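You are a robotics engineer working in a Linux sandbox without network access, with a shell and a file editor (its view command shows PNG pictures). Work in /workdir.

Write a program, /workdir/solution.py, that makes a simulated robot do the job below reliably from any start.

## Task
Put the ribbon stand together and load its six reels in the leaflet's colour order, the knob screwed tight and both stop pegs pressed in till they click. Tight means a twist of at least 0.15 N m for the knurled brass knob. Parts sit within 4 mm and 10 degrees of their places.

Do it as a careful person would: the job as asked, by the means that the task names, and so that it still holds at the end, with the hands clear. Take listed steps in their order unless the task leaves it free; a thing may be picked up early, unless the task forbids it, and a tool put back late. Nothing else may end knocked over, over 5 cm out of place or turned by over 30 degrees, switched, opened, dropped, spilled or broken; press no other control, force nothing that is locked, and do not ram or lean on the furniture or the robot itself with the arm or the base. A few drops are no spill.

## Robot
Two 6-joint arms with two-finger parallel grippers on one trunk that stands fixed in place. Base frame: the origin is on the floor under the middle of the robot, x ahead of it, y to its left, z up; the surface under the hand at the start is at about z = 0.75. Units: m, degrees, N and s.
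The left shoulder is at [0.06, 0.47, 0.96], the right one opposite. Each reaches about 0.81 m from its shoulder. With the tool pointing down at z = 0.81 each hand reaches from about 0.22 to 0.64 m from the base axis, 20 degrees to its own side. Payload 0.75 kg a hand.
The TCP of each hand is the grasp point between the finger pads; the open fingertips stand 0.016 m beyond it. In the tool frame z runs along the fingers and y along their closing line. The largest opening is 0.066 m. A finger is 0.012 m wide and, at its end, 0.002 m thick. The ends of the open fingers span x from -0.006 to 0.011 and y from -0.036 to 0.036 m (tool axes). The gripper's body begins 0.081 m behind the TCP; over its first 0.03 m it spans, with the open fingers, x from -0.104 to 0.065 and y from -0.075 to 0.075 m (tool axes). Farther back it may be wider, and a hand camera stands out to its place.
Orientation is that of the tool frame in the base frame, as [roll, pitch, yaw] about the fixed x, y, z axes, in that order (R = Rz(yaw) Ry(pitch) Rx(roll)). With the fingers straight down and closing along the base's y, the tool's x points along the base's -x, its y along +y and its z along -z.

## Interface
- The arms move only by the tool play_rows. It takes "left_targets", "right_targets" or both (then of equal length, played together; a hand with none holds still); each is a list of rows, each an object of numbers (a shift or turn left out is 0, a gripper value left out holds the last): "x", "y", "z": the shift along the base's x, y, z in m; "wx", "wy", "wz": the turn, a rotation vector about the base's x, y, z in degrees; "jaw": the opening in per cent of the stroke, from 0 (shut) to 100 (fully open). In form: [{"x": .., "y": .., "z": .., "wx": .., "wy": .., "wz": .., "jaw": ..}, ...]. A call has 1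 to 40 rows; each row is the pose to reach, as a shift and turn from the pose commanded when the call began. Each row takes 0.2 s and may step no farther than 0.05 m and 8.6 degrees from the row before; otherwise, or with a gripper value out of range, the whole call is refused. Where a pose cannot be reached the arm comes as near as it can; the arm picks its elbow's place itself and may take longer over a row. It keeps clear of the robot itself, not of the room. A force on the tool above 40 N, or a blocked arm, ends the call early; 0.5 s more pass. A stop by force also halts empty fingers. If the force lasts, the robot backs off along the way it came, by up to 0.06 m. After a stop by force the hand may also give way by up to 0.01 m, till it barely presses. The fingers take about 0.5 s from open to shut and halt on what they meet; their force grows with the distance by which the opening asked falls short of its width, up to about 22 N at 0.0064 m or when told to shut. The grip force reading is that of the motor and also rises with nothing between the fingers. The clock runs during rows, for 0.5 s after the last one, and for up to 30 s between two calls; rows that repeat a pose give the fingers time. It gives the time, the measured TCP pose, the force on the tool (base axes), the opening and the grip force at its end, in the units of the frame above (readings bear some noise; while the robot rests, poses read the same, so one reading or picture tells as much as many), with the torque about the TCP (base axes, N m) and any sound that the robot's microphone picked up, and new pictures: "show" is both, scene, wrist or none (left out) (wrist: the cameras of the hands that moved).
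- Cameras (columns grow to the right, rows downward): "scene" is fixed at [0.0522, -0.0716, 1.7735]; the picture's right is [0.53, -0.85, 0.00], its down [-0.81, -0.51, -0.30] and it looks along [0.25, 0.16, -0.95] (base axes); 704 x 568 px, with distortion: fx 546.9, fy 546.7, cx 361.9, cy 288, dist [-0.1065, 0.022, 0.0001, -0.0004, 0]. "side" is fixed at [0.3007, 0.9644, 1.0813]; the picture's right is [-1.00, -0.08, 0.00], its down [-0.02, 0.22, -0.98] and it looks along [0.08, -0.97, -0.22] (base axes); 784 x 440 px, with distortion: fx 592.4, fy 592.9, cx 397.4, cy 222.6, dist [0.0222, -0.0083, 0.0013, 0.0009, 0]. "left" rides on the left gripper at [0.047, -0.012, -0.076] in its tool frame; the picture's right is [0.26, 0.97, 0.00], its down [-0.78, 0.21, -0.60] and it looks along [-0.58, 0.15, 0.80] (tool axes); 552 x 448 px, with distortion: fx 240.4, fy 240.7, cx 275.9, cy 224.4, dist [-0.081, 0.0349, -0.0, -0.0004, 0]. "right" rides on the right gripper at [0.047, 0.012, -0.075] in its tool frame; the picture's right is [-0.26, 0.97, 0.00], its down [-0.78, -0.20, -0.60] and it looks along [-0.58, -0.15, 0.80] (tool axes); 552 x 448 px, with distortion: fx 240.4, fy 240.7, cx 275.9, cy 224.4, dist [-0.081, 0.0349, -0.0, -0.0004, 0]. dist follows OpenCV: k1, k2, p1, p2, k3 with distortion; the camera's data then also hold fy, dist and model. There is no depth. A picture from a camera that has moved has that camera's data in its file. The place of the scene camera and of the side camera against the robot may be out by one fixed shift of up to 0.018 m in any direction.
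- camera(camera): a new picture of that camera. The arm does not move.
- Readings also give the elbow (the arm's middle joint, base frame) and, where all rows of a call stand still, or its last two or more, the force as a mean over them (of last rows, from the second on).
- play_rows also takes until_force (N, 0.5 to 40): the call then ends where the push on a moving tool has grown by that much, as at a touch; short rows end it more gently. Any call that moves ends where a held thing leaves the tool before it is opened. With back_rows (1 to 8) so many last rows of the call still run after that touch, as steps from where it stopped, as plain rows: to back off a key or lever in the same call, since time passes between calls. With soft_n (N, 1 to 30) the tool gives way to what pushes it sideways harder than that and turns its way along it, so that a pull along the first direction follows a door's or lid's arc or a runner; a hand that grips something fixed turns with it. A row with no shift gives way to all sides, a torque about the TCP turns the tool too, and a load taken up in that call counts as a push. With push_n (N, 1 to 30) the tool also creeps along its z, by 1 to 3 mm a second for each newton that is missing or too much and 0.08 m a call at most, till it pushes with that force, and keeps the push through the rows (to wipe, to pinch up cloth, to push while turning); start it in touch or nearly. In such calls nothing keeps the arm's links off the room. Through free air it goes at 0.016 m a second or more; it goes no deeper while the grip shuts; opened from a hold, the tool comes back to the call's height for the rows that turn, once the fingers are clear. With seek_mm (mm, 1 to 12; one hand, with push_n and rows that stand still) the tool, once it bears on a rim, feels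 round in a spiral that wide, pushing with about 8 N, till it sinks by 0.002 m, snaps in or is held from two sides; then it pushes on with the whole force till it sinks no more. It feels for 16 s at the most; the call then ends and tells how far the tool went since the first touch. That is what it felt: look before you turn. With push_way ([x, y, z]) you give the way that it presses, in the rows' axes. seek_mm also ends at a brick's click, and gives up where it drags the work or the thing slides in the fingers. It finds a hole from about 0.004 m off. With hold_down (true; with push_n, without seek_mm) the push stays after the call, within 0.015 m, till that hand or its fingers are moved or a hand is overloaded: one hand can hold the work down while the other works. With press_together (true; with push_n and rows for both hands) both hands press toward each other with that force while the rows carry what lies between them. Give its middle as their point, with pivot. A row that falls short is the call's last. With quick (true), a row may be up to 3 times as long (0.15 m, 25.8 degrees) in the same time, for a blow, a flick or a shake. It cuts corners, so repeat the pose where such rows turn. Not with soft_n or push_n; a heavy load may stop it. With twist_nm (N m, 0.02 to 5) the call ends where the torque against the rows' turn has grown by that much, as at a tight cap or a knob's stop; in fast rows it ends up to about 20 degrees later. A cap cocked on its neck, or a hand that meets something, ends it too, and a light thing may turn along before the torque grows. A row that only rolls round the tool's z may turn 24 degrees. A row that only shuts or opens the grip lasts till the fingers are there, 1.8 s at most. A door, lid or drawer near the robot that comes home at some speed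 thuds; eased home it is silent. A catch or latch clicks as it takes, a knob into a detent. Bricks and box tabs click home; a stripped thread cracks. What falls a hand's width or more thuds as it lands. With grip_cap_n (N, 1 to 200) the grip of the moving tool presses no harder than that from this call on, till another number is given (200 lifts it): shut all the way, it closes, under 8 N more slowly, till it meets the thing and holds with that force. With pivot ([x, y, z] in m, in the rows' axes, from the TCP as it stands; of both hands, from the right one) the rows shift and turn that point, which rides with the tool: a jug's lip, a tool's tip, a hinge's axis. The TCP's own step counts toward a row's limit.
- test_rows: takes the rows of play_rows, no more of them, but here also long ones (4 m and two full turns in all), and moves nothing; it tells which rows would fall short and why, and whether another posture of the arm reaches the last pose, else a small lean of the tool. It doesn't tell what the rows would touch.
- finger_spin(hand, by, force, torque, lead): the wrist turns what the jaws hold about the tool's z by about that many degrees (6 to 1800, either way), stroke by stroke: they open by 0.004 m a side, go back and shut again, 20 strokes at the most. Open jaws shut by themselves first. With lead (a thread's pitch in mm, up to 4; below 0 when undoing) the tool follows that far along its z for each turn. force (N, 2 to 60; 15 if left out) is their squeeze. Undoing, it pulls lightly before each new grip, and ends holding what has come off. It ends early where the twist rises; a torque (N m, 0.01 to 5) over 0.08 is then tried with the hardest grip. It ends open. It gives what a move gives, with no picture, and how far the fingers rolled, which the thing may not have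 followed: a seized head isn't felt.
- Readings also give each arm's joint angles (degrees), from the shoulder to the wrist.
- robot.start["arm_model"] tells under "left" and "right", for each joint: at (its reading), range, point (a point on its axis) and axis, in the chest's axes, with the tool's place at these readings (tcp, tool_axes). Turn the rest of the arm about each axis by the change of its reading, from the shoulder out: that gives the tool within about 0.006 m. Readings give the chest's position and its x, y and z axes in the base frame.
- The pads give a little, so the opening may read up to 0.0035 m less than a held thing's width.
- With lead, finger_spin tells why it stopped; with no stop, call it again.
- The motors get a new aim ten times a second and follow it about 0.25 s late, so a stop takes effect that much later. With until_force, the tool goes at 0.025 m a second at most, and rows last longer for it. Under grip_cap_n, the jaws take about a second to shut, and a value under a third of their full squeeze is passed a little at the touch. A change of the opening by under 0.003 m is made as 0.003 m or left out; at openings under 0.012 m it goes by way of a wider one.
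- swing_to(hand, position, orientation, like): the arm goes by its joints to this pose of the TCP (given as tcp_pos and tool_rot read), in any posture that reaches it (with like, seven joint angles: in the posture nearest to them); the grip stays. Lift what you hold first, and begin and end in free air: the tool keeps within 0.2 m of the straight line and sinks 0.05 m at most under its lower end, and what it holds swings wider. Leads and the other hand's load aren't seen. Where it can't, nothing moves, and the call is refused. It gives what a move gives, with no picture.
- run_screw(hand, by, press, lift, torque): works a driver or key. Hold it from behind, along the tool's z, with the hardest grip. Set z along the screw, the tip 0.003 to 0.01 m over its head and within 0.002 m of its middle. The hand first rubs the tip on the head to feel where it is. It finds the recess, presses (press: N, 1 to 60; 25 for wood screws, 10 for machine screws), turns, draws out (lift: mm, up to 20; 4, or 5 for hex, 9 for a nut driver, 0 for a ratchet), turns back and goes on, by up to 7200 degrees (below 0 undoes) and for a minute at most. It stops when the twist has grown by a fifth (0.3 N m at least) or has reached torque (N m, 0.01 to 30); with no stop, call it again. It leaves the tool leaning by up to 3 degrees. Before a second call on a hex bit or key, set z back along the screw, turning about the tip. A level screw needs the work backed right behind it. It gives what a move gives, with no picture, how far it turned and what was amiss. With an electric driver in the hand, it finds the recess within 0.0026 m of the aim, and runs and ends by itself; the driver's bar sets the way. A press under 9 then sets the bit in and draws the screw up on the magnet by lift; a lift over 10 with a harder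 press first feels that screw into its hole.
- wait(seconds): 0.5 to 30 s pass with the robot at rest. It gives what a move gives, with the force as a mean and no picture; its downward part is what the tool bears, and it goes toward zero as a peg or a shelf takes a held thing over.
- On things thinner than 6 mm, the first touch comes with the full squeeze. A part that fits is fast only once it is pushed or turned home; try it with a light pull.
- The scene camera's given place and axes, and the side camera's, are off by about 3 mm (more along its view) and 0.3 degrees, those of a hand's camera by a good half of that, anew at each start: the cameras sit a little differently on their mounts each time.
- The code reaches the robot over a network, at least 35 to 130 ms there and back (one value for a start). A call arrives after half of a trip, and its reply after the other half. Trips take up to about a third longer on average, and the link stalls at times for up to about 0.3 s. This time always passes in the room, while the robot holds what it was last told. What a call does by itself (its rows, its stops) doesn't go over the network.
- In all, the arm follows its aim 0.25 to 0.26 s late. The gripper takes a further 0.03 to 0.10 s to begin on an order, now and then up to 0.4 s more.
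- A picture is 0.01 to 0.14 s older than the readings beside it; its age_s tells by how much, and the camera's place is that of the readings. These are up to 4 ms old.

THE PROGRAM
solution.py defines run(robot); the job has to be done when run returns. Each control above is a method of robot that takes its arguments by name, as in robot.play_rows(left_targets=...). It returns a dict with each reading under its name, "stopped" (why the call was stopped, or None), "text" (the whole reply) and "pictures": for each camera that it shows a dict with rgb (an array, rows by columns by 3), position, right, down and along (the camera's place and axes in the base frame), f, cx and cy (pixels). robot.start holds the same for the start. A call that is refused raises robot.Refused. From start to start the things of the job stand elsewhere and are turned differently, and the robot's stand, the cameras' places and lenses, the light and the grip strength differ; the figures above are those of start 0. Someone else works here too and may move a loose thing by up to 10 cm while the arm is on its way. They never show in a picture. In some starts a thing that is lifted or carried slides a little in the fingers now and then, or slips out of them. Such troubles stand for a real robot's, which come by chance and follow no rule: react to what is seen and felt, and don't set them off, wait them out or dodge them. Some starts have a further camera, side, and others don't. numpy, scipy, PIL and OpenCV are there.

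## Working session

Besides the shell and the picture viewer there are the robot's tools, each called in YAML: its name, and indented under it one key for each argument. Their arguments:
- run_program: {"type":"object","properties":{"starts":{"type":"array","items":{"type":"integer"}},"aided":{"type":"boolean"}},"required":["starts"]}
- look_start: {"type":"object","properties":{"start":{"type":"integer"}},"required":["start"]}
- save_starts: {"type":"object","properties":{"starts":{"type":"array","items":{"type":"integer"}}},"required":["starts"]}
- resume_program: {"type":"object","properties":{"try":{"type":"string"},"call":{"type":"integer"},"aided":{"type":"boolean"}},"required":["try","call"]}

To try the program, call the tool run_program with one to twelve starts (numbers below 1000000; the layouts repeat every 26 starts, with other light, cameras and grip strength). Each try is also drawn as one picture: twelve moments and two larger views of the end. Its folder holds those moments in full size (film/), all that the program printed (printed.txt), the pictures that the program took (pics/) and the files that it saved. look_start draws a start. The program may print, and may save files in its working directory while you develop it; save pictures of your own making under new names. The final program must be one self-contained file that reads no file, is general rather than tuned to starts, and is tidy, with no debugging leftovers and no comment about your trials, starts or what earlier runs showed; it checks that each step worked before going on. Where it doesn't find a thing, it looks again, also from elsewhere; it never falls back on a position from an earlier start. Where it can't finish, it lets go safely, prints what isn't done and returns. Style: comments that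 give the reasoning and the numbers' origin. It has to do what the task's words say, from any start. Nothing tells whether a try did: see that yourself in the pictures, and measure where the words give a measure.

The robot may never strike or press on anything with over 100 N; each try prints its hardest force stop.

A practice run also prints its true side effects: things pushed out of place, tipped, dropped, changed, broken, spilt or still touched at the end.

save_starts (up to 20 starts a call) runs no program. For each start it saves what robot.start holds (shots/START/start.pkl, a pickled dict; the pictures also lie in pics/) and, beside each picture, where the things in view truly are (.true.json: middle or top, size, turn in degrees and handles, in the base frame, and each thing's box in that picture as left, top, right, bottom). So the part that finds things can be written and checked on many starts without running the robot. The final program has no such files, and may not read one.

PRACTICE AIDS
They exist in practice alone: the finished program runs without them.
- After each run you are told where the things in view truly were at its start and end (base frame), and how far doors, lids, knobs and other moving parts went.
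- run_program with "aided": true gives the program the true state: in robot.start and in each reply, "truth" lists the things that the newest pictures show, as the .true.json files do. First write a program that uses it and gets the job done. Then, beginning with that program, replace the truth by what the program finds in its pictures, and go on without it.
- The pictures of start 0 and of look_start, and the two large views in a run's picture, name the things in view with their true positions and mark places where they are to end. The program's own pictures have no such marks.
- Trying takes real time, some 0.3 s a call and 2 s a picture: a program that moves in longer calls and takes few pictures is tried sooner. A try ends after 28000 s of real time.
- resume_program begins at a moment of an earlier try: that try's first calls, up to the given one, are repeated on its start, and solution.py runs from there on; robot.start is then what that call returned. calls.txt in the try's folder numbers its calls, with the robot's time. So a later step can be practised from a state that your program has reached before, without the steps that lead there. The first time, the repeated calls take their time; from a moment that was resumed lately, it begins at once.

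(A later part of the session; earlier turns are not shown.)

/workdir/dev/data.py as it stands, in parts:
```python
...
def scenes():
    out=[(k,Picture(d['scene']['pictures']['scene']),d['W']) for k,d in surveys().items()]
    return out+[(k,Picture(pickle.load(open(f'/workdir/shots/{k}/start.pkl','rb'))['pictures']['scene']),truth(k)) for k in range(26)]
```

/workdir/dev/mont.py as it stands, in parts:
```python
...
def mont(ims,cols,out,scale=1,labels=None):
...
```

```bash
cd /workdir && cat exp/lab.py exp/e10.py exp/e11.py exp/e13.py
```

```text
import pickle,time,os
np.set_printoptions(precision=2,suppress=True,linewidth=200)
class LabCell:
    def __init__(s,robot):
        s.robot=robot; s.arms={}; s.n=0; s.shots=[]; s.sight=[]; s.reply=robot.start
        start=robot.start; resumed=start.get('t',1)>0
        if resumed: start=robot.wait(seconds=0.5); start['pictures']={h:robot.camera(camera=h)['pictures'][h] for h in SIDE}
        s.arms={h:Arm(s,h,start) for h in SIDE}
        if resumed:
            st=pickle.load(open('/workdir/v/state.pkl','rb'))
            for h,a in s.arms.items(): a.offset,a.mount=st[h]
            s.W=st['W']; s.truth=st['truth']
            for a in s.arms.values(): a.relax()
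        else:
            s.truth=robot.start['truth']; s.W={}
            for t in s.truth:
                n=t['name']
                if 'yaw' not in t: continue
                if n=='stop peg': n='peg2' if 'peg1' in s.W else 'peg1'
                elif 'reel' in n: n=n.split()[0]
                elif 'knob' in n: n='knob'
                elif 'base' in n: n='stand'
                s.W[n]=pose(rot_z(t['yaw']),t['centre'])
            s.W['stand'][2,3]=TABLE
    def state(s): pickle.dump({**{h:(a.offset,a.mount) for h,a in s.arms.items()},'W':s.W,'truth':s.truth},open('state.pkl','wb'))
    def call(s,m,**kw):
        r=getattr(s.robot,m)(**kw); s.n+=1
        if 'left_tcp_pos' in r:
            s.reply=r
            for a in s.arms.values(): a.read(r)
        extra=[l for l in r['text'].split('\n') if not l.startswith(('t:','left_','right_','chest','stops so far','left joints','right joints','taken'))]
        if extra or r['stopped']: print(f'  [{s.n} {m}]',r['stopped'],extra)
        return r
    def obst(s,skip=()):
        B=[(pose(None,(0.5,0,0.25)),(1,2,0.5)),(pose(None,(-0.013,0,0.433)),(0.2,0.6,0.4))]
        for n,T in s.W.items():
            if n in skip: continue
            if n=='stand': B+=[(T@pose(None,(0,0,0.01)),(0.1,0.05,0.01)),(T@pose(None,(0,0,0.07)),(0.012,0.017,0.072))]
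            elif n=='cross bar': B.append((T,(0.113,0.01,0.008)))
            elif n=='peg block': B.append((T,(0.04,0.015,0.008)))
            elif n=='ribbon stand leaflet': B.append((T@pose(rot((54,0,0)))@pose(None,(0,0,-0.02)),(0.21,0.164,0.02)))
            elif n in('knob','peg1','peg2'): B.append((pose(None,T[:3,3]),(0.012,0.012,0.008)))
            elif n in ('red','green','blue','pink','purple','yellow'): B.append((T,(0.025,0.025,0.012)))
        return Obstacles(B)
    def go(s,a,T,skip=(),**kw):
        q=a.posture(T); assert q is not None,('unreachable',inverse(a.hand,T))
        a.travel(q,s.obst(skip),**kw)
    def park(s,a): a.travel(vec(-20,-15,100,0,85,0),s.obst())
    def note(s,tag,P,items):
        s.shots.append((tag,P.rgb.astype(np.uint8),{k:v for k,v in P.__dict__.items() if k not in('rgb','soft')},items))
    def save(s): pickle.dump([(t,rgb,d,[(sh.__dict__,X) for sh,X in it]) for t,rgb,d,it in s.shots],open('shots.pkl','wb')); s.state()
    def see(s,a,shape,W,spread,reach=20,screens=(),P=None,tag=''):
        P=P or a.look(); X0=inv(P.place)@W
        F=max((fit_shape(P,shape,X,spread,(8,6,4,3,2,2),screens,prior=X0) for X in (slide_search(P,shape,X0,reach,screens,3) if reach else [X0])),key=lambda f:f.amount)
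        V=P.place@F.X; s.note(tag,P,[(shape,F.X),*screens]); s.P=P; s.F=F
        print(f'{s.n} see {tag} share {F.share:.2f} n {F.amount:.0f} off',(V[:3,3]-W[:3,3])*1000,rotvec(V[:3,:3]@W[:3,:3].T))
        return V
    def calibrate(s,a,sh=None):
        sg=SIDE[a.hand]; S=s.W['stand']; pics=[]; obs=[]; sh=sh or stand_shape()
        out=bearing(S[:3,3]-shoulder(a.hand))
        for back,tilt,td,yaw in ((0.08,20,0,0),(0.16,55,-35*sg,-20*sg),(0.12,40,30*sg,70*sg)):
            T=tool(S[:3,3]+(0,0,0.2)-back*heading(out+td),out+yaw,tilt,out+td)
            s.go(a,T); P=a.look(); pics.append(P); a.find_mount(pics); P.hidden=finger_mask(P,a.mount,a.width); P.place=a.tool()@a.mount
            s.see(a,sh,S,vec(6,6,6,.03,.03,.03),50,P=P,tag='cal'); obs.append((P.q,s.F.X))
            def res(o): 
                r=[]
                for q,X in obs:
                    V=forward(a.hand,q+o)[0]@a.mount@X; r+=[*((V[:3,3]-S[:3,3])/0.002),*(rotvec(V[:3,:3]@S[:3,:3].T)/0.4)]
                return np.r_[r,o/3]
            a.offset=least_squares(res,a.offset).x
        print(a.hand,'offset',a.offset,'res',res(a.offset),'mount',(a.mount-a.given_mount)[:3,3]*1000)
def tool(p,yaw=0,tilt=0,tdir=0,at=(0,0,0)):
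    """tool x points to heading yaw+180; fingers tilt toward heading tdir; tool point `at` lies at p"""
    R=rot(np.cross(-UP,heading(tdir))*tilt)@rot_z(yaw)@np.diag([-1.,1,-1])
    return pose(R,np.array(p)-R@np.array(at))
ff=lambda a:' '.join(f'{v:5.2f}' for v in a)
_sw=Arm.swing
def _swing(a,cmd):
    q,aim=a.q,a.aim; r=_sw(a,cmd)
    open('swings.txt','a').write(f"{a.cell.n} {a.hand[0]} cmd {ff(cmd-aim)} | moved {ff(a.q-q)} | slack {ff(a.aim-a.q)} | band {ff(a.band(a.q)[0,:5])} / {ff(a.band(a.q)[1,:5])} | {ff((a.tool()-a.tool(q))[:3,3]*1000)}\n")
    if r['stopped']: raise Trouble('swing stopped')
    return r
Arm.swing=_swing
def st(c,a,T,**kw):
    n=c.n; ok=a.settle(T,**kw); print(f'{c.n}   settle {ok} in {c.n-n}',(a.tool()-T)[:3,3]*1000,round(gap(a.tool(),T)[1],2))
def run(robot):
    c=LabCell(robot)
    try: job(c,c.arms['left'],c.arms['right'])
    finally: c.save()
def level(S): return pose(rot_z(bearing(S[:3,0])),S[:3,3])
def levelat(S,h):
    p=apply(S,(0,0,h)); return pose(rot_z(bearing(S[:3,0])),p-(0,0,h))
def tr(c,*names):
    r=c.robot.camera(camera='scene'); return ' '.join(f"{t['name'][:14]} {t['centre']} y{t['yaw']:.0f} t{t.get('tilt')} {t.get('foot_top_z')}" for t in r['truth'] if 'yaw' in t and any(n in t['name'] for n in names))
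def level(S): return pose(rot_z(bearing(S[:3,0])),S[:3,3])
def levelat(S,h):
    p=apply(S,(0,0,h)); return pose(rot_z(bearing(S[:3,0])),p-(0,0,h))
def job(c,L,R):
    c.park(R); c.calibrate(L); S=c.W['stand']; sh=stand_shape()
    S=c.see(L,sh,S,vec(1.5,1.5,3,.01,.01,.005),30,tag='stand')
    B=c.W['cross bar']; along=lambda B:bearing(B[:3,0]) if abs(wrap(bearing(B[:3,0])+90))<90 else bearing(B[:3,0])+180
    at=(0.004,0,0.013)
    c.go(L,tool(B[:3,3]+(0,0,0.05),along(B),at=at),jaw=0.04)
    B=c.see(L,BAR,B,vec(1,1.5,5,.01,.01,.005),tag='bar'); st(c,L,tool(B[:3,3]+(0,0,0.018),along(B),at=at),within=0.001)
    B=c.see(L,BAR,B,vec(1,1.5,5,.01,.01,.005),tag='bar'); at=(0.004,0,0.0155); L.glide(tool(B[:3,3],along(B),at=at),0.004); print('down',(inv(L.tool())@B)[:3,3]*1000)
    L.set_jaw(0,4); print('w',L.width,L.grip); H=inv(L.tool())@B
    L.glide(shifted(L.tool(),(0,0,0.04)))
    B=c.see(L,BAR,L.tool()@H,vec(2,8,2,.004,.002,.003),tag='held'); H=inv(L.tool())@B; print('H',H[:3,3]*1000,rotvec(H[:3,:3]))
    flip=pose(rot_z(0 if S[:3,0]@B[:3,0]>0 else 180))
    goal=lambda h,y=0:S@pose(None,(0,y,STUD_TOP+0.008+h))@flip@inv(H)
    L.glide(shifted(L.tool(),(0,0,0.14)),0.02)
    c.go(L,goal(0.02),skip=['cross bar'])
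    for h,y in ((0.012,0.022),(0.012,-0.022),(0.004,0),(0.004,0)):
        st(c,L,goal(h,y),tip=H[:3,3],within=0.001 if y else 0.0004)
        P=L.look(); B=c.see(L,BAR,L.tool()@H,vec(2,8,2,.004,.002,.003),0,P=P,tag='held'); H=inv(L.tool())@B
        S2=c.see(L,sh,levelat(S,.13),vec(.5,.5,3,.01,.01,.005),10,[(BAR,c.F.X)],P,tag='stand'); print('  top',apply(S2,(0,0,.135))*1000,'rel',(inv(S2)@B)[:3,3]*1000,rotvec((inv(S2)@B@flip)[:3,:3]),'H',H[:3,3]*1000)
        if y: S=levelat(S2,.13)
    for h in (-0.004,-0.016,-0.026,-0.030):
        L.glide(goal(h),0.003); print(c.n,'lag',(L.tool()-goal(h))[:3,3]*1000,c.reply['left_ft_force'])
        P=L.look(); B=c.see(L,BAR,L.tool()@H,vec(2,8,2,.004,.002,.003),0,P=P,tag='held')
        S2=c.see(L,sh,S,vec(.5,.5,3,.01,.01,.005),10,[(BAR,c.F.X)],P,tag='stand'); print('  rel',(inv(S2)@B)[:3,3]*1000,rotvec((inv(S2)@B@flip)[:3,:3]))
    L.relax(); L.set_jaw(0.035); L.glide(shifted(L.tool(),(0,0,0.04)),jaw=0.05)
    S=c.W['stand']=c.see(L,stand_shape(True),S,vec(.5,.5,3,.01,.01,.005),10,tag='done'); c.W['cross bar']=S@pose(None,(0,0,BAR_AXIS))
    print('BAR DONE',c.n)
_bar=job
def job(c,L,R):
    if c.robot.start.get('t',1)==0: _bar(c,L,R)
    S=c.W['stand']; sh=stand_shape(True)
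    K=c.W['knob']; K=pose(None,K[:3,3]); at=(0.001,0,0.011)
    out=bearing(K[:3,3]-shoulder('left'))
    c.go(L,tool(K[:3,3]+(0,0,0.04),out,at=at),jaw=0.045)
    for h in (0.015,0.0):
        K=c.see(L,KNOB,K,vec(1,1,.1,.01,.01,.002),tag='knob'); st(c,L,tool(K[:3,3]+(0,0,h),out,at=at))
    K=c.see(L,KNOB,K,vec(1,1,.1,.01,.01,.002),tag='knob'); print('before',(inv(L.tool())@K)[:3,3]*1000)
    L.set_jaw(0,4); print('w',L.width,L.grip); H=inv(L.tool())@K
    L.glide(shifted(L.tool(),(0,0,0.04)))
    K=c.see(L,KNOB,L.tool()@H,vec(2,2,.1,.003,.003,.002),tag='held'); H=inv(L.tool())@K; print('H',H[:3,3]*1000,rotvec(H[:3,:3]))
    L.glide(shifted(L.tool(),(0,0,0.14)),0.02)
    yaw=bearing(S[:3,3]-shoulder('left'))
    goal=lambda h,b=0:tool(apply(S,(0,0,STUD_TOP+0.008+h))-b*heading(yaw+90),yaw,at=H[:3,3])
    c.go(L,goal(0.02),skip=['knob'])
    for h,b in ((0.012,0.025),(0.012,-0.025),(0.004,0),(0.004,0)):
        st(c,L,goal(h,b),tip=H[:3,3],within=0.001 if b else 0.0004)
        P=L.look(); K=c.see(L,KNOB,L.tool()@H,vec(2,2,.1,.002,.002,.002),0,P=P,tag='held'); H=inv(L.tool())@K
        S2=c.see(L,sh,S,vec(.5,.5,3,.01,.01,.005),10,[(KNOB,c.F.X)],P,tag='stand'); print('  top',apply(S2,(0,0,.135))*1000,'rel',(inv(S2)@K)[:3,3]*1000,'H',H[:3,3]*1000)
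        if b: S=levelat(S2,.13)
    for h in (0.0,-0.003,-0.006):
        L.swing(L.aims([L.posture(goal(h))])[0]); print(c.n,'lag',(L.tool()-goal(h))[:3,3]*1000,c.reply['left_ft_force'])
        P=L.look(); K=c.see(L,KNOB,L.tool()@H,vec(2,2,.1,.002,.002,.002),0,P=P,tag='held')
        S2=c.see(L,sh,S,vec(.5,.5,3,.01,.01,.005),10,[(KNOB,c.F.X)],P,tag='stand'); print('  rel',(inv(S2)@K)[:3,3]*1000)
    c.W['stand']=S; c.W['knob']=K; print('KNOB ON',c.n)
    for k in range(3):
        print(L.q); r=c.call('finger_spin',hand='left',by=720,lead=1.0); print(L.q,L.width)
        P=L.look(); K=c.see(L,KNOB,K,vec(2,2,.1,.002,.002,.004),5,P=P,tag='held')
        S2=c.see(L,sh,S,vec(.5,.5,3,.01,.01,.005),10,[(KNOB,c.F.X)],P,tag='stand'); print('  rel',(inv(S2)@K)[:3,3]*1000,'tool',(inv(S2)@L.tool())[:3,3]*1000)
def roll(a,to,step=20,**kw):
    n=int(abs(to-a.aim[5])/step)+1; first=a.aim.copy(); out=None
    cmds=[first+vec(0,0,0,0,0,(to-first[5])*(k+1)/n) for k in range(n)]
    per=min(38,int(170/step))
    for i in range(0,n,per):
        out=a.play(cmds[i:i+per],**kw)
        if out['stopped']: break
    return out
def job(c,L,R):
    K=pose(None,(0.494,0.206,0.888))
    def knob():
        nonlocal K
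        P=L.look()
        F=max((fit_shape(P,KNOB,inv(P.place)@shifted(K,(0,0,dz)),vec(1,1,.1,.003,.003,.003),(7,5,3,2,2)) for dz in (-.002,0,.002)),key=lambda f:f.share); K=pose(None,(P.place@F.X)[:3,3]); c.note('k',P,[(KNOB,F.X)])
        return f'{F.share:.2f} {(inv(L.tool())@K)[:3,3]*1000}'
    def rel():
        t=c.robot.camera(camera='scene')['truth']; k=[x for x in t if 'knurled' in x['name']][0]; s=[x for x in t if 'stand base' in x['name']][0]
        return f"rel {wrap(k['yaw']-s['yaw'])} stand {s['yaw']} {s['centre'][:2]} knob {k['foot_top_z']}"
    for n in range(3):
        roll(L,165)
        for k in range(2 if n==0 else 1):
            print(knob()); T=pose(frame(-UP,L.tool()[:3,0]),K[:3,3]+(0,0,0.0135)); st(c,L,T,tip=vec(0,0,0.0135))
        L.set_jaw(0); print(c.n,'shut',knob(),rel())
        for to in (85,5,-75,-160):
            r=roll(L,to,10,push_n=10,twist_nm=0.2); print(round(L.q[5]),r['t'],'tq',r['left_wrist_torque'],'F',r['left_ft_force'],knob(),rel())
            if r['stopped']: break
        if r['stopped']: break
        L.relax(); L.set_jaw(0.033)
    print('STOP',c.n)
    for k in range(4):
        r=roll(L,L.aim[5]-4,1.5,push_n=12); print(round(L.q[5],1),r['t'],'tq',r['left_wrist_torque'],'F',r['left_ft_force'],knob(),rel())
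    L.relax(); L.set_jaw(0.04); print(rel()); L.glide(shifted(L.tool(),(0,0,0.05))); print(tr(c,'knob','stand base','cross'))
```

```bash
cd /workdir && cat exp/e15.py exp/e16.py exp/e18.py exp/e19.py exp/e20.py dev/data.py dev/lib.py dev/layouts.py dev/shots.py dev/mont.py dev/build.sh dev/t_c.py
```

```text
def probe(c,a,T):
    s=forward(a.hand,a.aim)[0]; row=dict(zip(("x","y","z","wx","wy","wz"),map(float,np.r_[T[:3,3]-s[:3,3],rotvec(T[:3,:3]@s[:3,:3].T)])))
    return c.robot.test_rows(**{a.hand+'_targets':[row]})['text']
def aligned(T0,H,point,axis):
    z=T0[:3,:3]@H[:3,2]; R=turn_onto(z*np.sign(z@axis),axis)@T0[:3,:3]; return pose(R,point-R@H[:3,3])
def keepout(c,L):
    out=[]
    for y,z,yaw,tilt,td in ((.1,.775,0,0,0),(.1,.775,-90,0,0),(.1,.775,-45,0,0),(.1,.775,-170,0,0),(.1,.775,-135,0,0),(.1,.775,0,30,0),(.1,.775,-45,30,-45),(.1,.775,-90,30,-90),(.1,.775,-170,30,-170),
        (.1,.81,-90,0,0),(.1,.84,-90,0,0),(.1,.86,-90,0,0),(.1,.88,-90,0,0),(.0,.775,-90,0,0),(.25,.775,-90,0,0),(.25,.775,0,0,0),(.1,.775,-90,-30,-90),(.1,.775,0,-20,0),(.1,.775,0,45,0),(.6,.775,0,0,0)):
        lo,hi=0.15,0.40
        for k in range(7):
            m=(lo+hi)/2; t=probe(c,L,tool((m,y,z),yaw,tilt,td))
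            if 'body' in t: lo=m
            else: hi=m; last=t
        out.append((tool((hi,y,z),yaw,tilt,td),L.width)); print(y,z,yaw,tilt,td,round(hi,3),last[:10])
    pickle.dump(out,open('keep.pkl','wb'))
def load(c,L,name,x,tau,release=0.090):
    S=c.W['stand']; sh=stand_shape(True,True,c.on); W=pose(None,c.W[name][:3,3]); at=(0.004,0,0.0085)
    ob=c.obst([name]); best=[]
    for hd in range(-180,180,15):
        q=L.posture(tool(W[:3,3],hd,tau,hd,at),10)
        if q is not None: best.append((min(ob.clearance(L.balls(q,0.066)[16:]),0.02)-abs(q[3])*1e-4-abs(q[5])*2e-5,hd))
    hd=max(best)[1]; G=lambda back:tool(W[:3,3],hd,tau,hd,(0.004,0,0.0085+back))
    c.go(L,G(0.07),jaw=0.066)
    W=c.see(L,REEL,W,vec(1,1,.1,.02,.02,.002),30,tag='reel'); st(c,L,G(0.03),way=G(0)[:3,2],within=0.001)
    W=c.see(L,REEL,pose(None,W[:3,3]),vec(1,1,.1,.005,.005,.002),6,tag='reel'); st(c,L,G(0),way=G(0)[:3,2],within=0.001)
    L.set_jaw(0,4); print('w',L.width,L.grip); H=inv(L.tool())@W
    L.glide(shifted(L.tool(),(0,0,0.04)))
    def held(P=None):
        nonlocal H
        V=c.see(L,REEL,L.tool()@H,vec(8,8,.1,.004,.004,.004),0,P=P,tag='held'); H=inv(L.tool())@V; print('  H',H[:3,3]*1000,H[:3,2]); return V
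    held(); L.load=np.array([(*H[:3,3],0.03)]); end=np.sign(x)
    inward=lambda:-end*S[:3,0]
    goal=lambda x,z=0:aligned(tool((0,0,0),bearing(inward())+180,90-tau,bearing(inward())),H,apply(S,(end*x,0,BAR_AXIS+z)),inward())
    c.go(L,goal(0.16,0),skip=[name]); print('q',L.q)
    def both(tag):
        nonlocal S
        P=L.look(); V=held(P); S=c.see(L,sh,levelat(S,.12),vec(.5,.5,3,.01,.01,.005),12,[(REEL,c.F.X)],P,tag=tag); r=inv(S)@V; print('  rel',r[:3,3]*1000-(0,0,123),r[:3,2],'F',c.reply['left_ft_force']); S=levelat(S,.12)
    both('peek'); st(c,L,goal(0.132),tip=H[:3,3],way=inward(),within=0.0007); both('front')
    for xx in (0.118,0.104,release):
        L.glide(goal(xx),0.003); both('in')
    L.set_jaw(0.066); L.load=NO_LOAD; W=L.tool()@H
    tip=(0.0094,0,0.016); push=lambda x:tool(apply(S,(end*x,0,BAR_AXIS)),bearing(inward())+180,90-tau,bearing(inward()),tip)
    L.glide(push(release+0.012+0.015)); print(tr(c,name,'stand base'))
    L.set_jaw(0.024)
    def onbar(W):
        nonlocal S
        P=L.look(); W=c.see(L,REEL,W,vec(2,2,.1,.002,.002,.005),8,P=P,tag='on'); S=c.see(L,sh,levelat(S,.12),vec(.5,.5,3,.01,.01,.005),12,[(REEL,c.F.X)],P,tag='st'); r=inv(S)@W; print('  rel',r[:3,3]*1000-(0,0,123),r[:3,2],tr(c,name,'stand base')); S=levelat(S,.12)
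    onbar(W)
    L.glide(push(abs(x)+0.012),0.004); print('tip',apply(inv(S)@L.tool(),tip)*1000); onbar(S@pose(rot_y(90),(x,0,BAR_AXIS-0.001)))
    L.glide(push(0.135),0.008); onbar(S@pose(rot_y(90),(x,0,BAR_AXIS-0.001))); c.on.append(x); c.W['stand']=S; c.W[name]=S@pose(rot_y(90),(x,0,BAR_AXIS))
def job(c,L,R):
    keepout(c,L); c.on=[]
    load(c,L,'yellow',0.028,28); print('DONE',c.n)
def aligned(T0,H,point,axis):
    z=T0[:3,:3]@H[:3,2]; R=turn_onto(z*np.sign(z@axis),axis)@T0[:3,:3]; return pose(R,point-R@H[:3,3])
def pegpose(p,pin): return pose(frame(-heading(pin),UP),(p[0],p[1],TABLE+PEG_RADIUS))
def findpeg(c,L,p):
    P=L.look(); best=None
    for pin in range(0,360,30):
        X0=inv(P.place)@pegpose(p,pin)
        for X in slide_search(P,PEG,X0,30,count=2):
            F=fit_shape(P,PEG,X,vec(15,1,.1,.003,.02,.02),(5,4,3,2,2),prior=X0)
            if best is None or F.amount>best.amount: best=F
    c.note('peg',P,[(PEG,best.X)]); W=P.place@best.X; print('peg',round(best.share,2),W[:3,3],bearing(-W[:3,2])); return W
def pick(c,L,W,hd,tau):
    G=lambda back:tool((W[0,3],W[1,3],TABLE+PEG_RADIUS),hd,tau,hd,(0.0045,0,0.0125+back))
    c.go(L,G(0.06),jaw=0.03); W=findpeg(c,L,W[:3,3]); pin=bearing(-W[:3,2])
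    if abs(wrap(pin-hd))<40: hd=pin
    st(c,L,G(0.02),way=G(0)[:3,2],within=0.001)
    W=c.see(L,PEG,W,vec(10,1,.1,.002,.005,.005),6,tag='peg'); st(c,L,G(0),way=G(0)[:3,2],within=0.0007,along=0.0008)
    L.set_jaw(0,4); print('w',L.width,L.grip); H=inv(L.tool())@W
    L.glide(shifted(L.tool(),(0,0,0.03))); return H
def job(c,L,R):
    S=c.W['stand']; c.on=[0.028]; c.W['peg1']=pose(None,(0.47,0.021,0.756)); c.W.pop('peg2',None)
    print(tr(c,'stop peg'))
    W=c.W['peg1']; c.go(L,tool(W[:3,3],-48,20,-48,(0.0045,0,0.07)),jaw=0.03); W=findpeg(c,L,W[:3,3]); pin=bearing(-W[:3,2])
    hd=pin if abs(wrap(pin+48))<90 else pin+180; flip=hd!=pin
    H=pick(c,L,W,hd,20)
    new=(-135 if flip else 45)+(30 if flip else -90); T=tool((0.33,0.33,TABLE+PEG_RADIUS),new,20,new,(0.0045,0,0.0125))
    c.go(L,shifted(T,(0,0,0.03)),skip=['peg1']); st(c,L,shifted(T,(0,0,0.001))); L.set_jaw(0.025); W=L.tool()@H; L.glide(L.tool()@pose(None,(0,0,-0.05)))
    W=c.W['peg1']=findpeg(c,L,W[:3,3]); print(tr(c,'stop peg'),'RELAYED',c.n)
    tau=25; H=pick(c,L,W,bearing(-W[:3,2]),tau); sh=stand_shape(True,True,c.on)
    def held(P=None):
        nonlocal H
        V=c.see(L,PEG,L.tool()@H,vec(8,8,.1,.003,.003,.003),0,P=P,tag='held'); H=inv(L.tool())@V; print('  H',H[:3,3]*1000,H[:3,2]); return V
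    held(); end=1; inward=lambda:-end*S[:3,0]; TIP=vec(0,0,-PEG_HEAD/2-PEG_PIN)
    goal=lambda h,x=0:aligned(tool((0,0,0),bearing(inward())+180,90-tau,bearing(inward())),H,apply(S,(end*(PEG_HOLE+x),0,BAR_AXIS+0.006-TIP[2]+h)),UP)
    c.go(L,goal(0.015,0.02),skip=['peg1']); print('q',L.q)
    def both(tag):
        nonlocal S
        P=L.look(); V=held(P); S=c.see(L,sh,levelat(S,.12),vec(.5,.5,3,.01,.01,.005),12,[(PEG,c.F.X)],P,tag=tag); r=inv(S)@V; print('  tip',apply(r,TIP)*1000-(104,0,129),r[:3,2],'F',c.reply['left_ft_force']); p=apply(S,(end*PEG_HOLE,0,.129)); S=level(S); S=shifted(S,p-apply(S,(end*PEG_HOLE,0,.129)))
    both('peek')
    for k in range(2): st(c,L,goal(0.003),tip=apply(H,TIP),within=0.0003); both('above')
    print('ABOVE',c.n); d=L.stroke(goal(0.003),apply(H,TIP),-UP,0.004)
    for k in range(3): L.swing(L.aim+d*(1 if k==0 else .75)); both('in'); print(tr(c,'stop peg','stand base'))
    c.W['stand']=S; c.W['H']=H; print('IN',c.n)
def aligned(T0,H,point,axis):
    z=T0[:3,:3]@H[:3,2]; R=turn_onto(z*np.sign(z@axis),axis)@T0[:3,:3]; return pose(R,point-R@H[:3,3])
def job(c,L,R):
    S=c.W['stand']; c.W.pop('peg1',None); c.W.pop('peg2',None); B=S@pose(None,(0,0,BAR_AXIS))
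    tau=20; H=pose(rot_y(90+tau),(0.0045,0,0.0125)); reel=pose(rot_y(90),(0.028,0,-0.001))
    P=L.look(); P.hidden[:]=False
    H=inv(L.tool())@c.see(L,PEG,L.tool()@H,vec(2,1.5,.1,.002,.0005,.002),0,P=P,tag='held'); print('  H',H[:3,3]*1000,H[:3,2])
    inward=lambda:-B[:3,0]; TIP=vec(0,0,-PEG_HEAD/2-PEG_PIN)
    goal=lambda h,x=0,y=0:aligned(tool((0,0,0),bearing(inward())+180,90-tau,bearing(inward())),H,apply(B,(PEG_HOLE+x,y,0.006-TIP[2]+h)),UP)
    c.go(L,goal(0.010))
    def both(tag,keep=True):
        nonlocal B
        P=L.look(); V=L.tool()@H; ic=inv(P.place)
        B2=c.see(L,BAR,B,vec(.1,.2,1,.003,.003,.0015),0,[(PEG,ic@V),(REEL,ic@B@reel)],P,tag=tag); r=inv(B2)@V
        p=apply(B2,(PEG_HOLE,0,.006)); B2=level(B2); B2=shifted(B2,p-apply(B2,(PEG_HOLE,0,.006)))
        print('  tip',apply(r,TIP)*1000-(104,0,6),'kin',apply(inv(B)@V,TIP)*1000-(104,0,6),r[:3,2],'F',c.reply['left_ft_force'])
        if keep: B=B2
    both('peek'); st(c,L,goal(0.006),tip=apply(H,TIP)); both('above')
    for x,y in ((0,0),(0.001,0),(-0.001,0),(0,0.001),(0.002,0),(-0.002,0)):
        print('TRY',x,y); st(c,L,goal(0.002,x,y),tip=apply(H,TIP),within=0.0003); both('near',False)
        d=L.stroke(goal(0.002),apply(H,TIP),-UP,0.006); L.swing(L.aim+d); both('in',False); print(tr(c,'stop peg','stand base'),c.n)
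        L.glide(goal(0.008,x,y)); both('up')
def job(c,L,R):
    T=L.tool(); L.look(); print('look diff',(L.tool()-T)[:3,3]*1000); c.call('wait',seconds=0.5); print('wait diff',(L.tool()-T)[:3,3]*1000)
    print(tr(c,'stop peg','stand base'))
    for f in (4,8,12,16,20):
        r=L.play([L.aim]*8,push_n=f,push_way=[0,0,-1]); print(f,r['t'],'moved',(L.tool()-T)[:3,3]*1000,'F',r['left_ft_force'],r['left_wrist_torque'],L.width); print(tr(c,'stop peg','stand base')); c.note('p',L.look(),[])
        if 'click' in r['text']: print(r['text']); break
    L.relax(); print('relaxed',(L.tool()-T)[:3,3]*1000); L.set_jaw(0.025); print(tr(c,'stop peg','stand base')); c.note('p',L.look(),[])
    L.glide(shifted(L.tool(),(0,0,0.03))); print(tr(c,'stop peg','stand base')); c.note('p',L.look(),[])
def job(c,L,R):
    c.W={}; out={'start':c.robot.start,'views':[]}
    c.park(L); c.park(R); out['scene']=c.robot.camera(camera='scene')
    for a in (L,R):
        s=SIDE[a.hand]
        for (x,y,z),yaw,tilt,td in (((.30,.30,.96),-25,0,0),((.27,.08,.95),0,25,-30),((.47,.18,.97),-165,0,0),((.45,.28,.96),-100,30,-90),((.42,.20,.96),90,55,-90)):
            T=tool((x,s*y,z),s*yaw,tilt,s*td); c.go(a,T); r=c.robot.camera(camera=a.hand)
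            out['views'].append((a.hand,a.q.copy(),a.width,r['pictures'][a.hand],r['truth']))
        c.park(a)
    out['scene2']=c.robot.camera(camera='scene')
    pickle.dump(out,open('survey.pkl','wb'))
from layouts import *
import os
def named(tr,W=None):
    W={} if W is None else W
    for t in tr:
        n=t['name']
        if 'yaw' not in t: continue
        if n=='stop peg':
            if any(k in W and norm(W[k][:3,3]-t['centre'])<0.003 for k in('peg1','peg2')): continue
            n='peg2' if 'peg1' in W else 'peg1'
        elif 'reel' in n: n=n.split()[0]
        elif 'knob' in n: n='knob'
        else: n={'ribbon stand base':'stand','cross bar':'bar','peg block':'block','ribbon stand leaflet':'leaflet'}.get(n)
        if n: W[n]=pose(rot_z(t['yaw']),t['centre'])
    return W
def surveys():
    out={}
    for f in sorted(glob.glob('/workdir/runs/029_start*/survey.pkl')):
        k=int(f.split('start')[1].split('/')[0]); d=pickle.load(open(f,'rb')); W=truth(k%26)
        named(d['scene']['truth'],W)
        for v in d['views']: named(v[4],W)
        d['W']=W; out[k]=d
    return out
def scenes():
    out=[(k,Picture(d['scene']['pictures']['scene']),d['W']) for k,d in surveys().items()]
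    return out+[(k,Picture(pickle.load(open(f'/workdir/shots/{k}/start.pkl','rb'))['pictures']['scene']),truth(k)) for k in range(26)]
import sys,pickle,glob,json,time
sys.path.insert(0,'/workdir/dev')
from mont import mont
for f in sorted(glob.glob('/workdir/src/[a-y]_*.py')): exec(compile(open(f).read(),f,'exec'))
np.set_printoptions(precision=4,suppress=True,linewidth=200)
def overlay(pic,items,zoom=2,box=None):
    im=cv2.resize(pic.rgb.astype(np.uint8)[:,:,::-1],None,fx=zoom,fy=zoom,interpolation=cv2.INTER_CUBIC)
    allp=[]
    for k,(sh,X) in enumerate(items):
        _,px,n,st,w=visible_edges(pic,sh,X,[i for j,i in enumerate(items) if j!=k])
        allp.append(px)
        for p,s in zip(px,st):
            q=np.rint((p+0.5)*zoom-0.5).astype(int)
            cv2.circle(im,tuple(map(int,q)),1 if zoom>2.5 else 0,(0,255,0) if s.any() else (255,255,0),-1)
    if box=='auto':
        p=np.vstack(allp); 
        if len(p)==0: return im
        lo=np.maximum(p.min(0)-10,0);hi=p.max(0)+10; box=[*lo,*hi]
    if box is not None:
        b=(np.array(box)*zoom).astype(int); im=im[b[1]:b[3],b[0]:b[2]]
    return im
def handlog(run):
    out=[];last=None
    for tag,r in pickle.load(open(f'/workdir/runs/{run}/log.pkl','rb')):
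        if 'left_tcp_pos' in r: last=r
        for c,p in (r.get('pictures') or {}).items():
            out.append((tag,c,p,last,r.get('truth')))
    return out
def readT(r,h): return pose(Rotation.from_euler('xyz',r[h+'_tool_rot'],degrees=True).as_matrix(),r[h+'_tcp_pos'])
def darkmask(P):
    m=(P.soft.max(2)<55)&(P.soft.max(2)-P.soft.min(2)<9)
    m=cv2.morphologyEx(m.astype(np.uint8),cv2.MORPH_OPEN,np.ones((7,7)))
    n,lab=cv2.connectedComponents(m); keep=np.unique(lab[-60:]); m=np.isin(lab,keep[keep>0]).astype(np.uint8)
    P.hidden=cv2.dilate(m,np.ones((9,9)))>0
def score(P,S,X,screens=()):
    pts,px,n,st,w=visible_edges(P,S,X,screens)
    if len(pts)<3: return 0,1e-9
    r,l=edge_profiles(P,px,n,st,np.array([-.5,0,.5])); c=np.maximum(r[:,1],0)/(l[:,1]+20)
    return (w*c/(c+0.1)).sum(),w.sum()
def calib(make,D,views,names,spread,rounds=2,stepmm=0.25,span=6):
    for it in range(rounds):
        for k in names:
            vals=D[k]+np.arange(-span,span+1)*stepmm*1e-3/(it+1); sc=[]
            for v in vals:
                S=make({**D,k:v}); a=np.array([score(P,S,fit_shape(P,S,X,spread,(2,)).X) for P,X in views]); sc.append(a[:,0].sum()/a[:,1].sum())
            D[k]=float(vals[np.argmax(ndimage.gaussian_filter1d(np.array(sc),0.8,mode='nearest'))])
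            S=make(D); views[:]=[(P,fit_shape(P,S,X,spread,(3,2)).X) for P,X in views]
        print({k:round(v*1000,2) for k,v in D.items()})
    return D
from lib import *
def truth(k):
    W={}; seen=set()
    for f in glob.glob(f'/workdir/shots/{k}/pics/*.true.json'):
        d=json.load(open(f)); d=d['things'] if isinstance(d,dict) and 'things' in d else d
        for t in d:
            n=t['name']; key=(n,tuple(np.round(t.get('centre',[0]),3)))
            if key in seen or 'yaw' not in t: continue
            seen.add(key)
            if n=='stop peg': n='peg2' if 'peg1' in W else 'peg1'
            elif 'reel' in n: n=n.split()[0]
            elif 'knob' in n: n='knob'
            elif 'stand base' in n: n='stand'
            elif n=='cross bar': n='bar'
            elif n=='peg block': n='block'
            elif n=='ribbon stand leaflet': n='leaflet'
            else: continue
            W[n]=pose(rot_z(t['yaw']),t['centre'])
    return W
COL=dict(red=(0,0,220),green=(0,160,0),blue=(220,80,0),pink=(200,150,255),purple=(160,0,130),yellow=(0,220,240))
def draw(W,extra=()):
    im=np.full((330,520,3),200,np.uint8); px=lambda p:(int(290-p[1]*500),int(330-(p[0]-0.15)*500))
    def box(T,a,b,c,t=-1):
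        pts=np.array([px(apply(T,(i*a,j*b,0))) for i,j in((1,1),(1,-1),(-1,-1),(-1,1))]); cv2.fillConvexPoly(im,pts,c) if t<0 else cv2.polylines(im,[pts],True,c,t)
    for h in SIDE: cv2.circle(im,px(shoulder(h)),265,(150,150,150),1)
    for n,T in W.items():
        if n in COL: cv2.circle(im,px(T[:3,3]),13,COL[n],-1)
        elif n=='stand': box(T,.1,.05,(40,60,110)); box(T@pose(None,(0,-.035,0)),.04,.007,(255,255,255))
        elif n=='bar': box(T,.113,.006,(110,170,210))
        elif n=='block': box(T,.04,.015,(110,170,210))
        elif n=='leaflet': box(T,.21,.096,(255,255,255))
        elif n=='knob': cv2.circle(im,px(T[:3,3]),6,(0,150,190),-1)
        elif 'peg' in n: cv2.circle(im,px(T[:3,3]),4,(0,0,0),-1)
    for T in extra: box(T,.1,.05,(0,0,255),2)
    return im
if __name__=='__main__':
    mont([draw(truth(k)) for k in range(26)],5,'v/a.png',0.75,list(range(26)))
from lib import *
def load(run):
    out=[]
    for tag,rgb,d,items in pickle.load(open(glob.glob(f'/workdir/runs/{run}*/shots.pkl')[0],'rb')):
        P=Picture.__new__(Picture); P.__dict__.update(d); P.rgb=rgb.astype(np.float32); P.soft=cv2.GaussianBlur(P.rgb,(0,0),0.7)
        it=[]
        for sd,X in items:
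            s=Shape(1); s.__dict__.update(sd); it.append((s,X))
        out.append((tag,P,it))
    return out
if __name__=='__main__':
    S=load(sys.argv[1])
    if len(sys.argv)==2: print([(i,s[0]) for i,s in enumerate(S)]); sys.exit()
    idx=[int(i) for i in sys.argv[2].split(',')]; zoom=float(sys.argv[3]) if len(sys.argv)>3 else 1.5
    box=[int(v) for v in sys.argv[4].split(',')] if len(sys.argv)>4 else (100,0,452,280)
    ims=[]
    for i in idx:
        tag,P,it=S[i]; P.rgb=255*(P.rgb/255)**0.75
        e=cv2.morphologyEx(P.hidden.astype(np.uint8),cv2.MORPH_GRADIENT,np.ones((2,2)))>0; P.rgb[e]=0.6*P.rgb[e]+0.4*vec(255,0,0)
        ims.append(overlay(P,it,zoom,box))
    mont(ims,min(len(ims),max(1,1700//ims[0].shape[1])),'/workdir/v/a.png',1,[f'{i} {S[i][0]}' for i in idx])
import sys,cv2,numpy as np
def mont(ims,cols,out,scale=1,labels=None):
    ims=[cv2.resize(i,None,fx=scale,fy=scale,interpolation=cv2.INTER_CUBIC if scale>1 else cv2.INTER_AREA) if scale!=1 else i.copy() for i in ims]
    h=max(i.shape[0] for i in ims);w=max(i.shape[1] for i in ims)
    rows=(len(ims)+cols-1)//cols
    M=np.zeros((rows*h,cols*w,3),np.uint8)
    for k,i in enumerate(ims):
        r,c=divmod(k,cols);M[r*h:r*h+i.shape[0],c*w:c*w+i.shape[1]]=i
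        if labels: cv2.putText(M,str(labels[k]),(c*w+3,r*h+15),cv2.FONT_HERSHEY_SIMPLEX,0.5,(0,255,255),1,cv2.LINE_AA)
    cv2.imwrite(out,M)
#!/bin/bash
cd /workdir
if [ -n "$1" ]; then cat src/[a-y]_*.py "$@" > solution.py; else cat src/[a-z]_*.py > solution.py; fi
python3 -m py_compile solution.py && wc -l solution.py
from data import *
np.set_printoptions(precision=2)
def topview(P,z,box=(0.15,0.9,-0.5,0.65),res=0.001):
    xs,ys=np.meshgrid(np.arange(box[0],box[1],res),np.arange(box[2],box[3],res),indexing='ij')
    px=P.project(apply(inv(P.place),np.stack([xs,ys,xs*0+z],-1)))
    return P.sample(P.rgb,px)
stats={}; ims=[]
for k,P,W in scenes()[:12]:
    tv=topview(P,.76,(0.25,.6,-.2,.4),0.004); g=np.median(tv.reshape(-1,3),0)
    row=[]
    for n,T in W.items():
        if n in('leaflet',): continue
        p=T[:3,3]
        if n in COL:
            X=inv(P.place)@pose(None,p); F=max((fit_shape(P,REEL,x,vec(.1,.1,.1,.02,.02,.001)) for x in slide_search(P,REEL,X,12,count=3)),key=lambda f:f.share)
            sh=(P.place@F.X)[:3,3]-p
            t=np.arange(0,6.28,0.2); ring=lambda r:np.median(P.sample(P.rgb,P.project(apply(F.X,np.column_stack([r*np.cos(t),r*np.sin(t),t*0+.012])))[None])[0],0)
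            stats.setdefault(n,[]).append(ring(.018)/g); stats.setdefault('white',[]).append(ring(.0098)/g); stats.setdefault('share',[]).append([F.share]*3)
    for n in ('knob','peg1','peg2','block','bar','stand'):
        p=W[n][:3,3]+sh
        if n=='stand': p=apply(W[n],(0.06,0,-0.047))+sh
        if n=='bar': p=apply(W[n],(0.05,0,0.004))+sh
        crop=topview(P,p[2]+0.003,(p[0]-.03,p[0]+.03,p[1]-.03,p[1]+.03),0.0005)
        if n[:3]=='peg':
            s=cv2.GaussianBlur(crop,(0,0),4)[40:80,40:80]/g; r=s[...,0]/s[...,2]; c=s[np.unravel_index(r.argmax(),r.shape)]
        else: c=np.median(crop[54:66,54:66].reshape(-1,3),0)/g
        stats.setdefault(n[:4].rstrip('12'),[]).append(c)
        if n in('knob','peg1','peg2'): row.append(np.clip(crop/g*130,0,255).astype(np.uint8)[:120,:120,::-1])
    ims.append(np.hstack(row))
for n,v in stats.items():
    v=np.array(v); l=np.log(v+.02); f=np.column_stack([l[:,0]-l[:,1],l[:,2]-l[:,1],l.mean(1)])
    print(n,'rgb',np.median(v,0),'lo',f.min(0),'med',np.median(f,0),'hi',f.max(0))
mont(ims,4,'v/a.png')
```

View /workdir/start0/pics/000_scene.png

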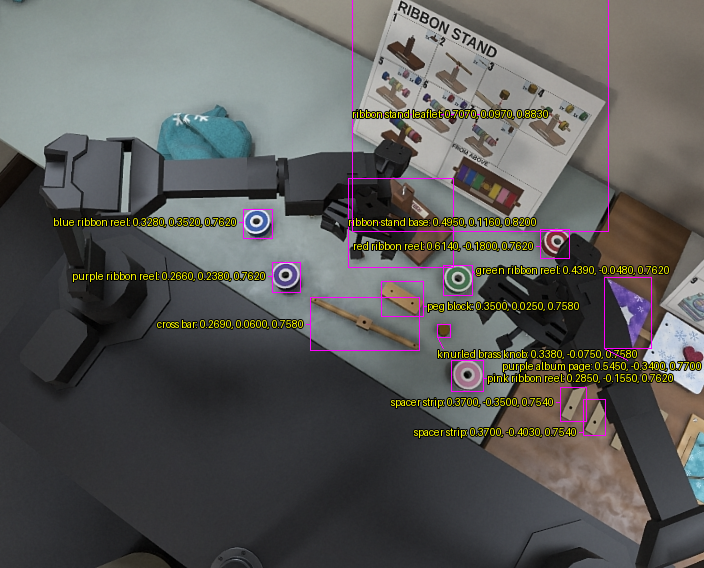

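```bash
cd /workdir && python3 dev/layouts.py && cp v/a.png v/lay.png && cd dev && python3 -c "
from data import *
S=scenes()
mont([P.rgb.astype(np.uint8)[:,:,::-1] for k,P,W in S[:4]],2,'/workdir/v/b.png',1.2,[k for k,P,W in S[:4]])
print([k for k,P,W in S[:12]])
"
```

```text
[27, 29, 30, 32, 33, 37, 38, 40, 44, 45, 46, 51]
```

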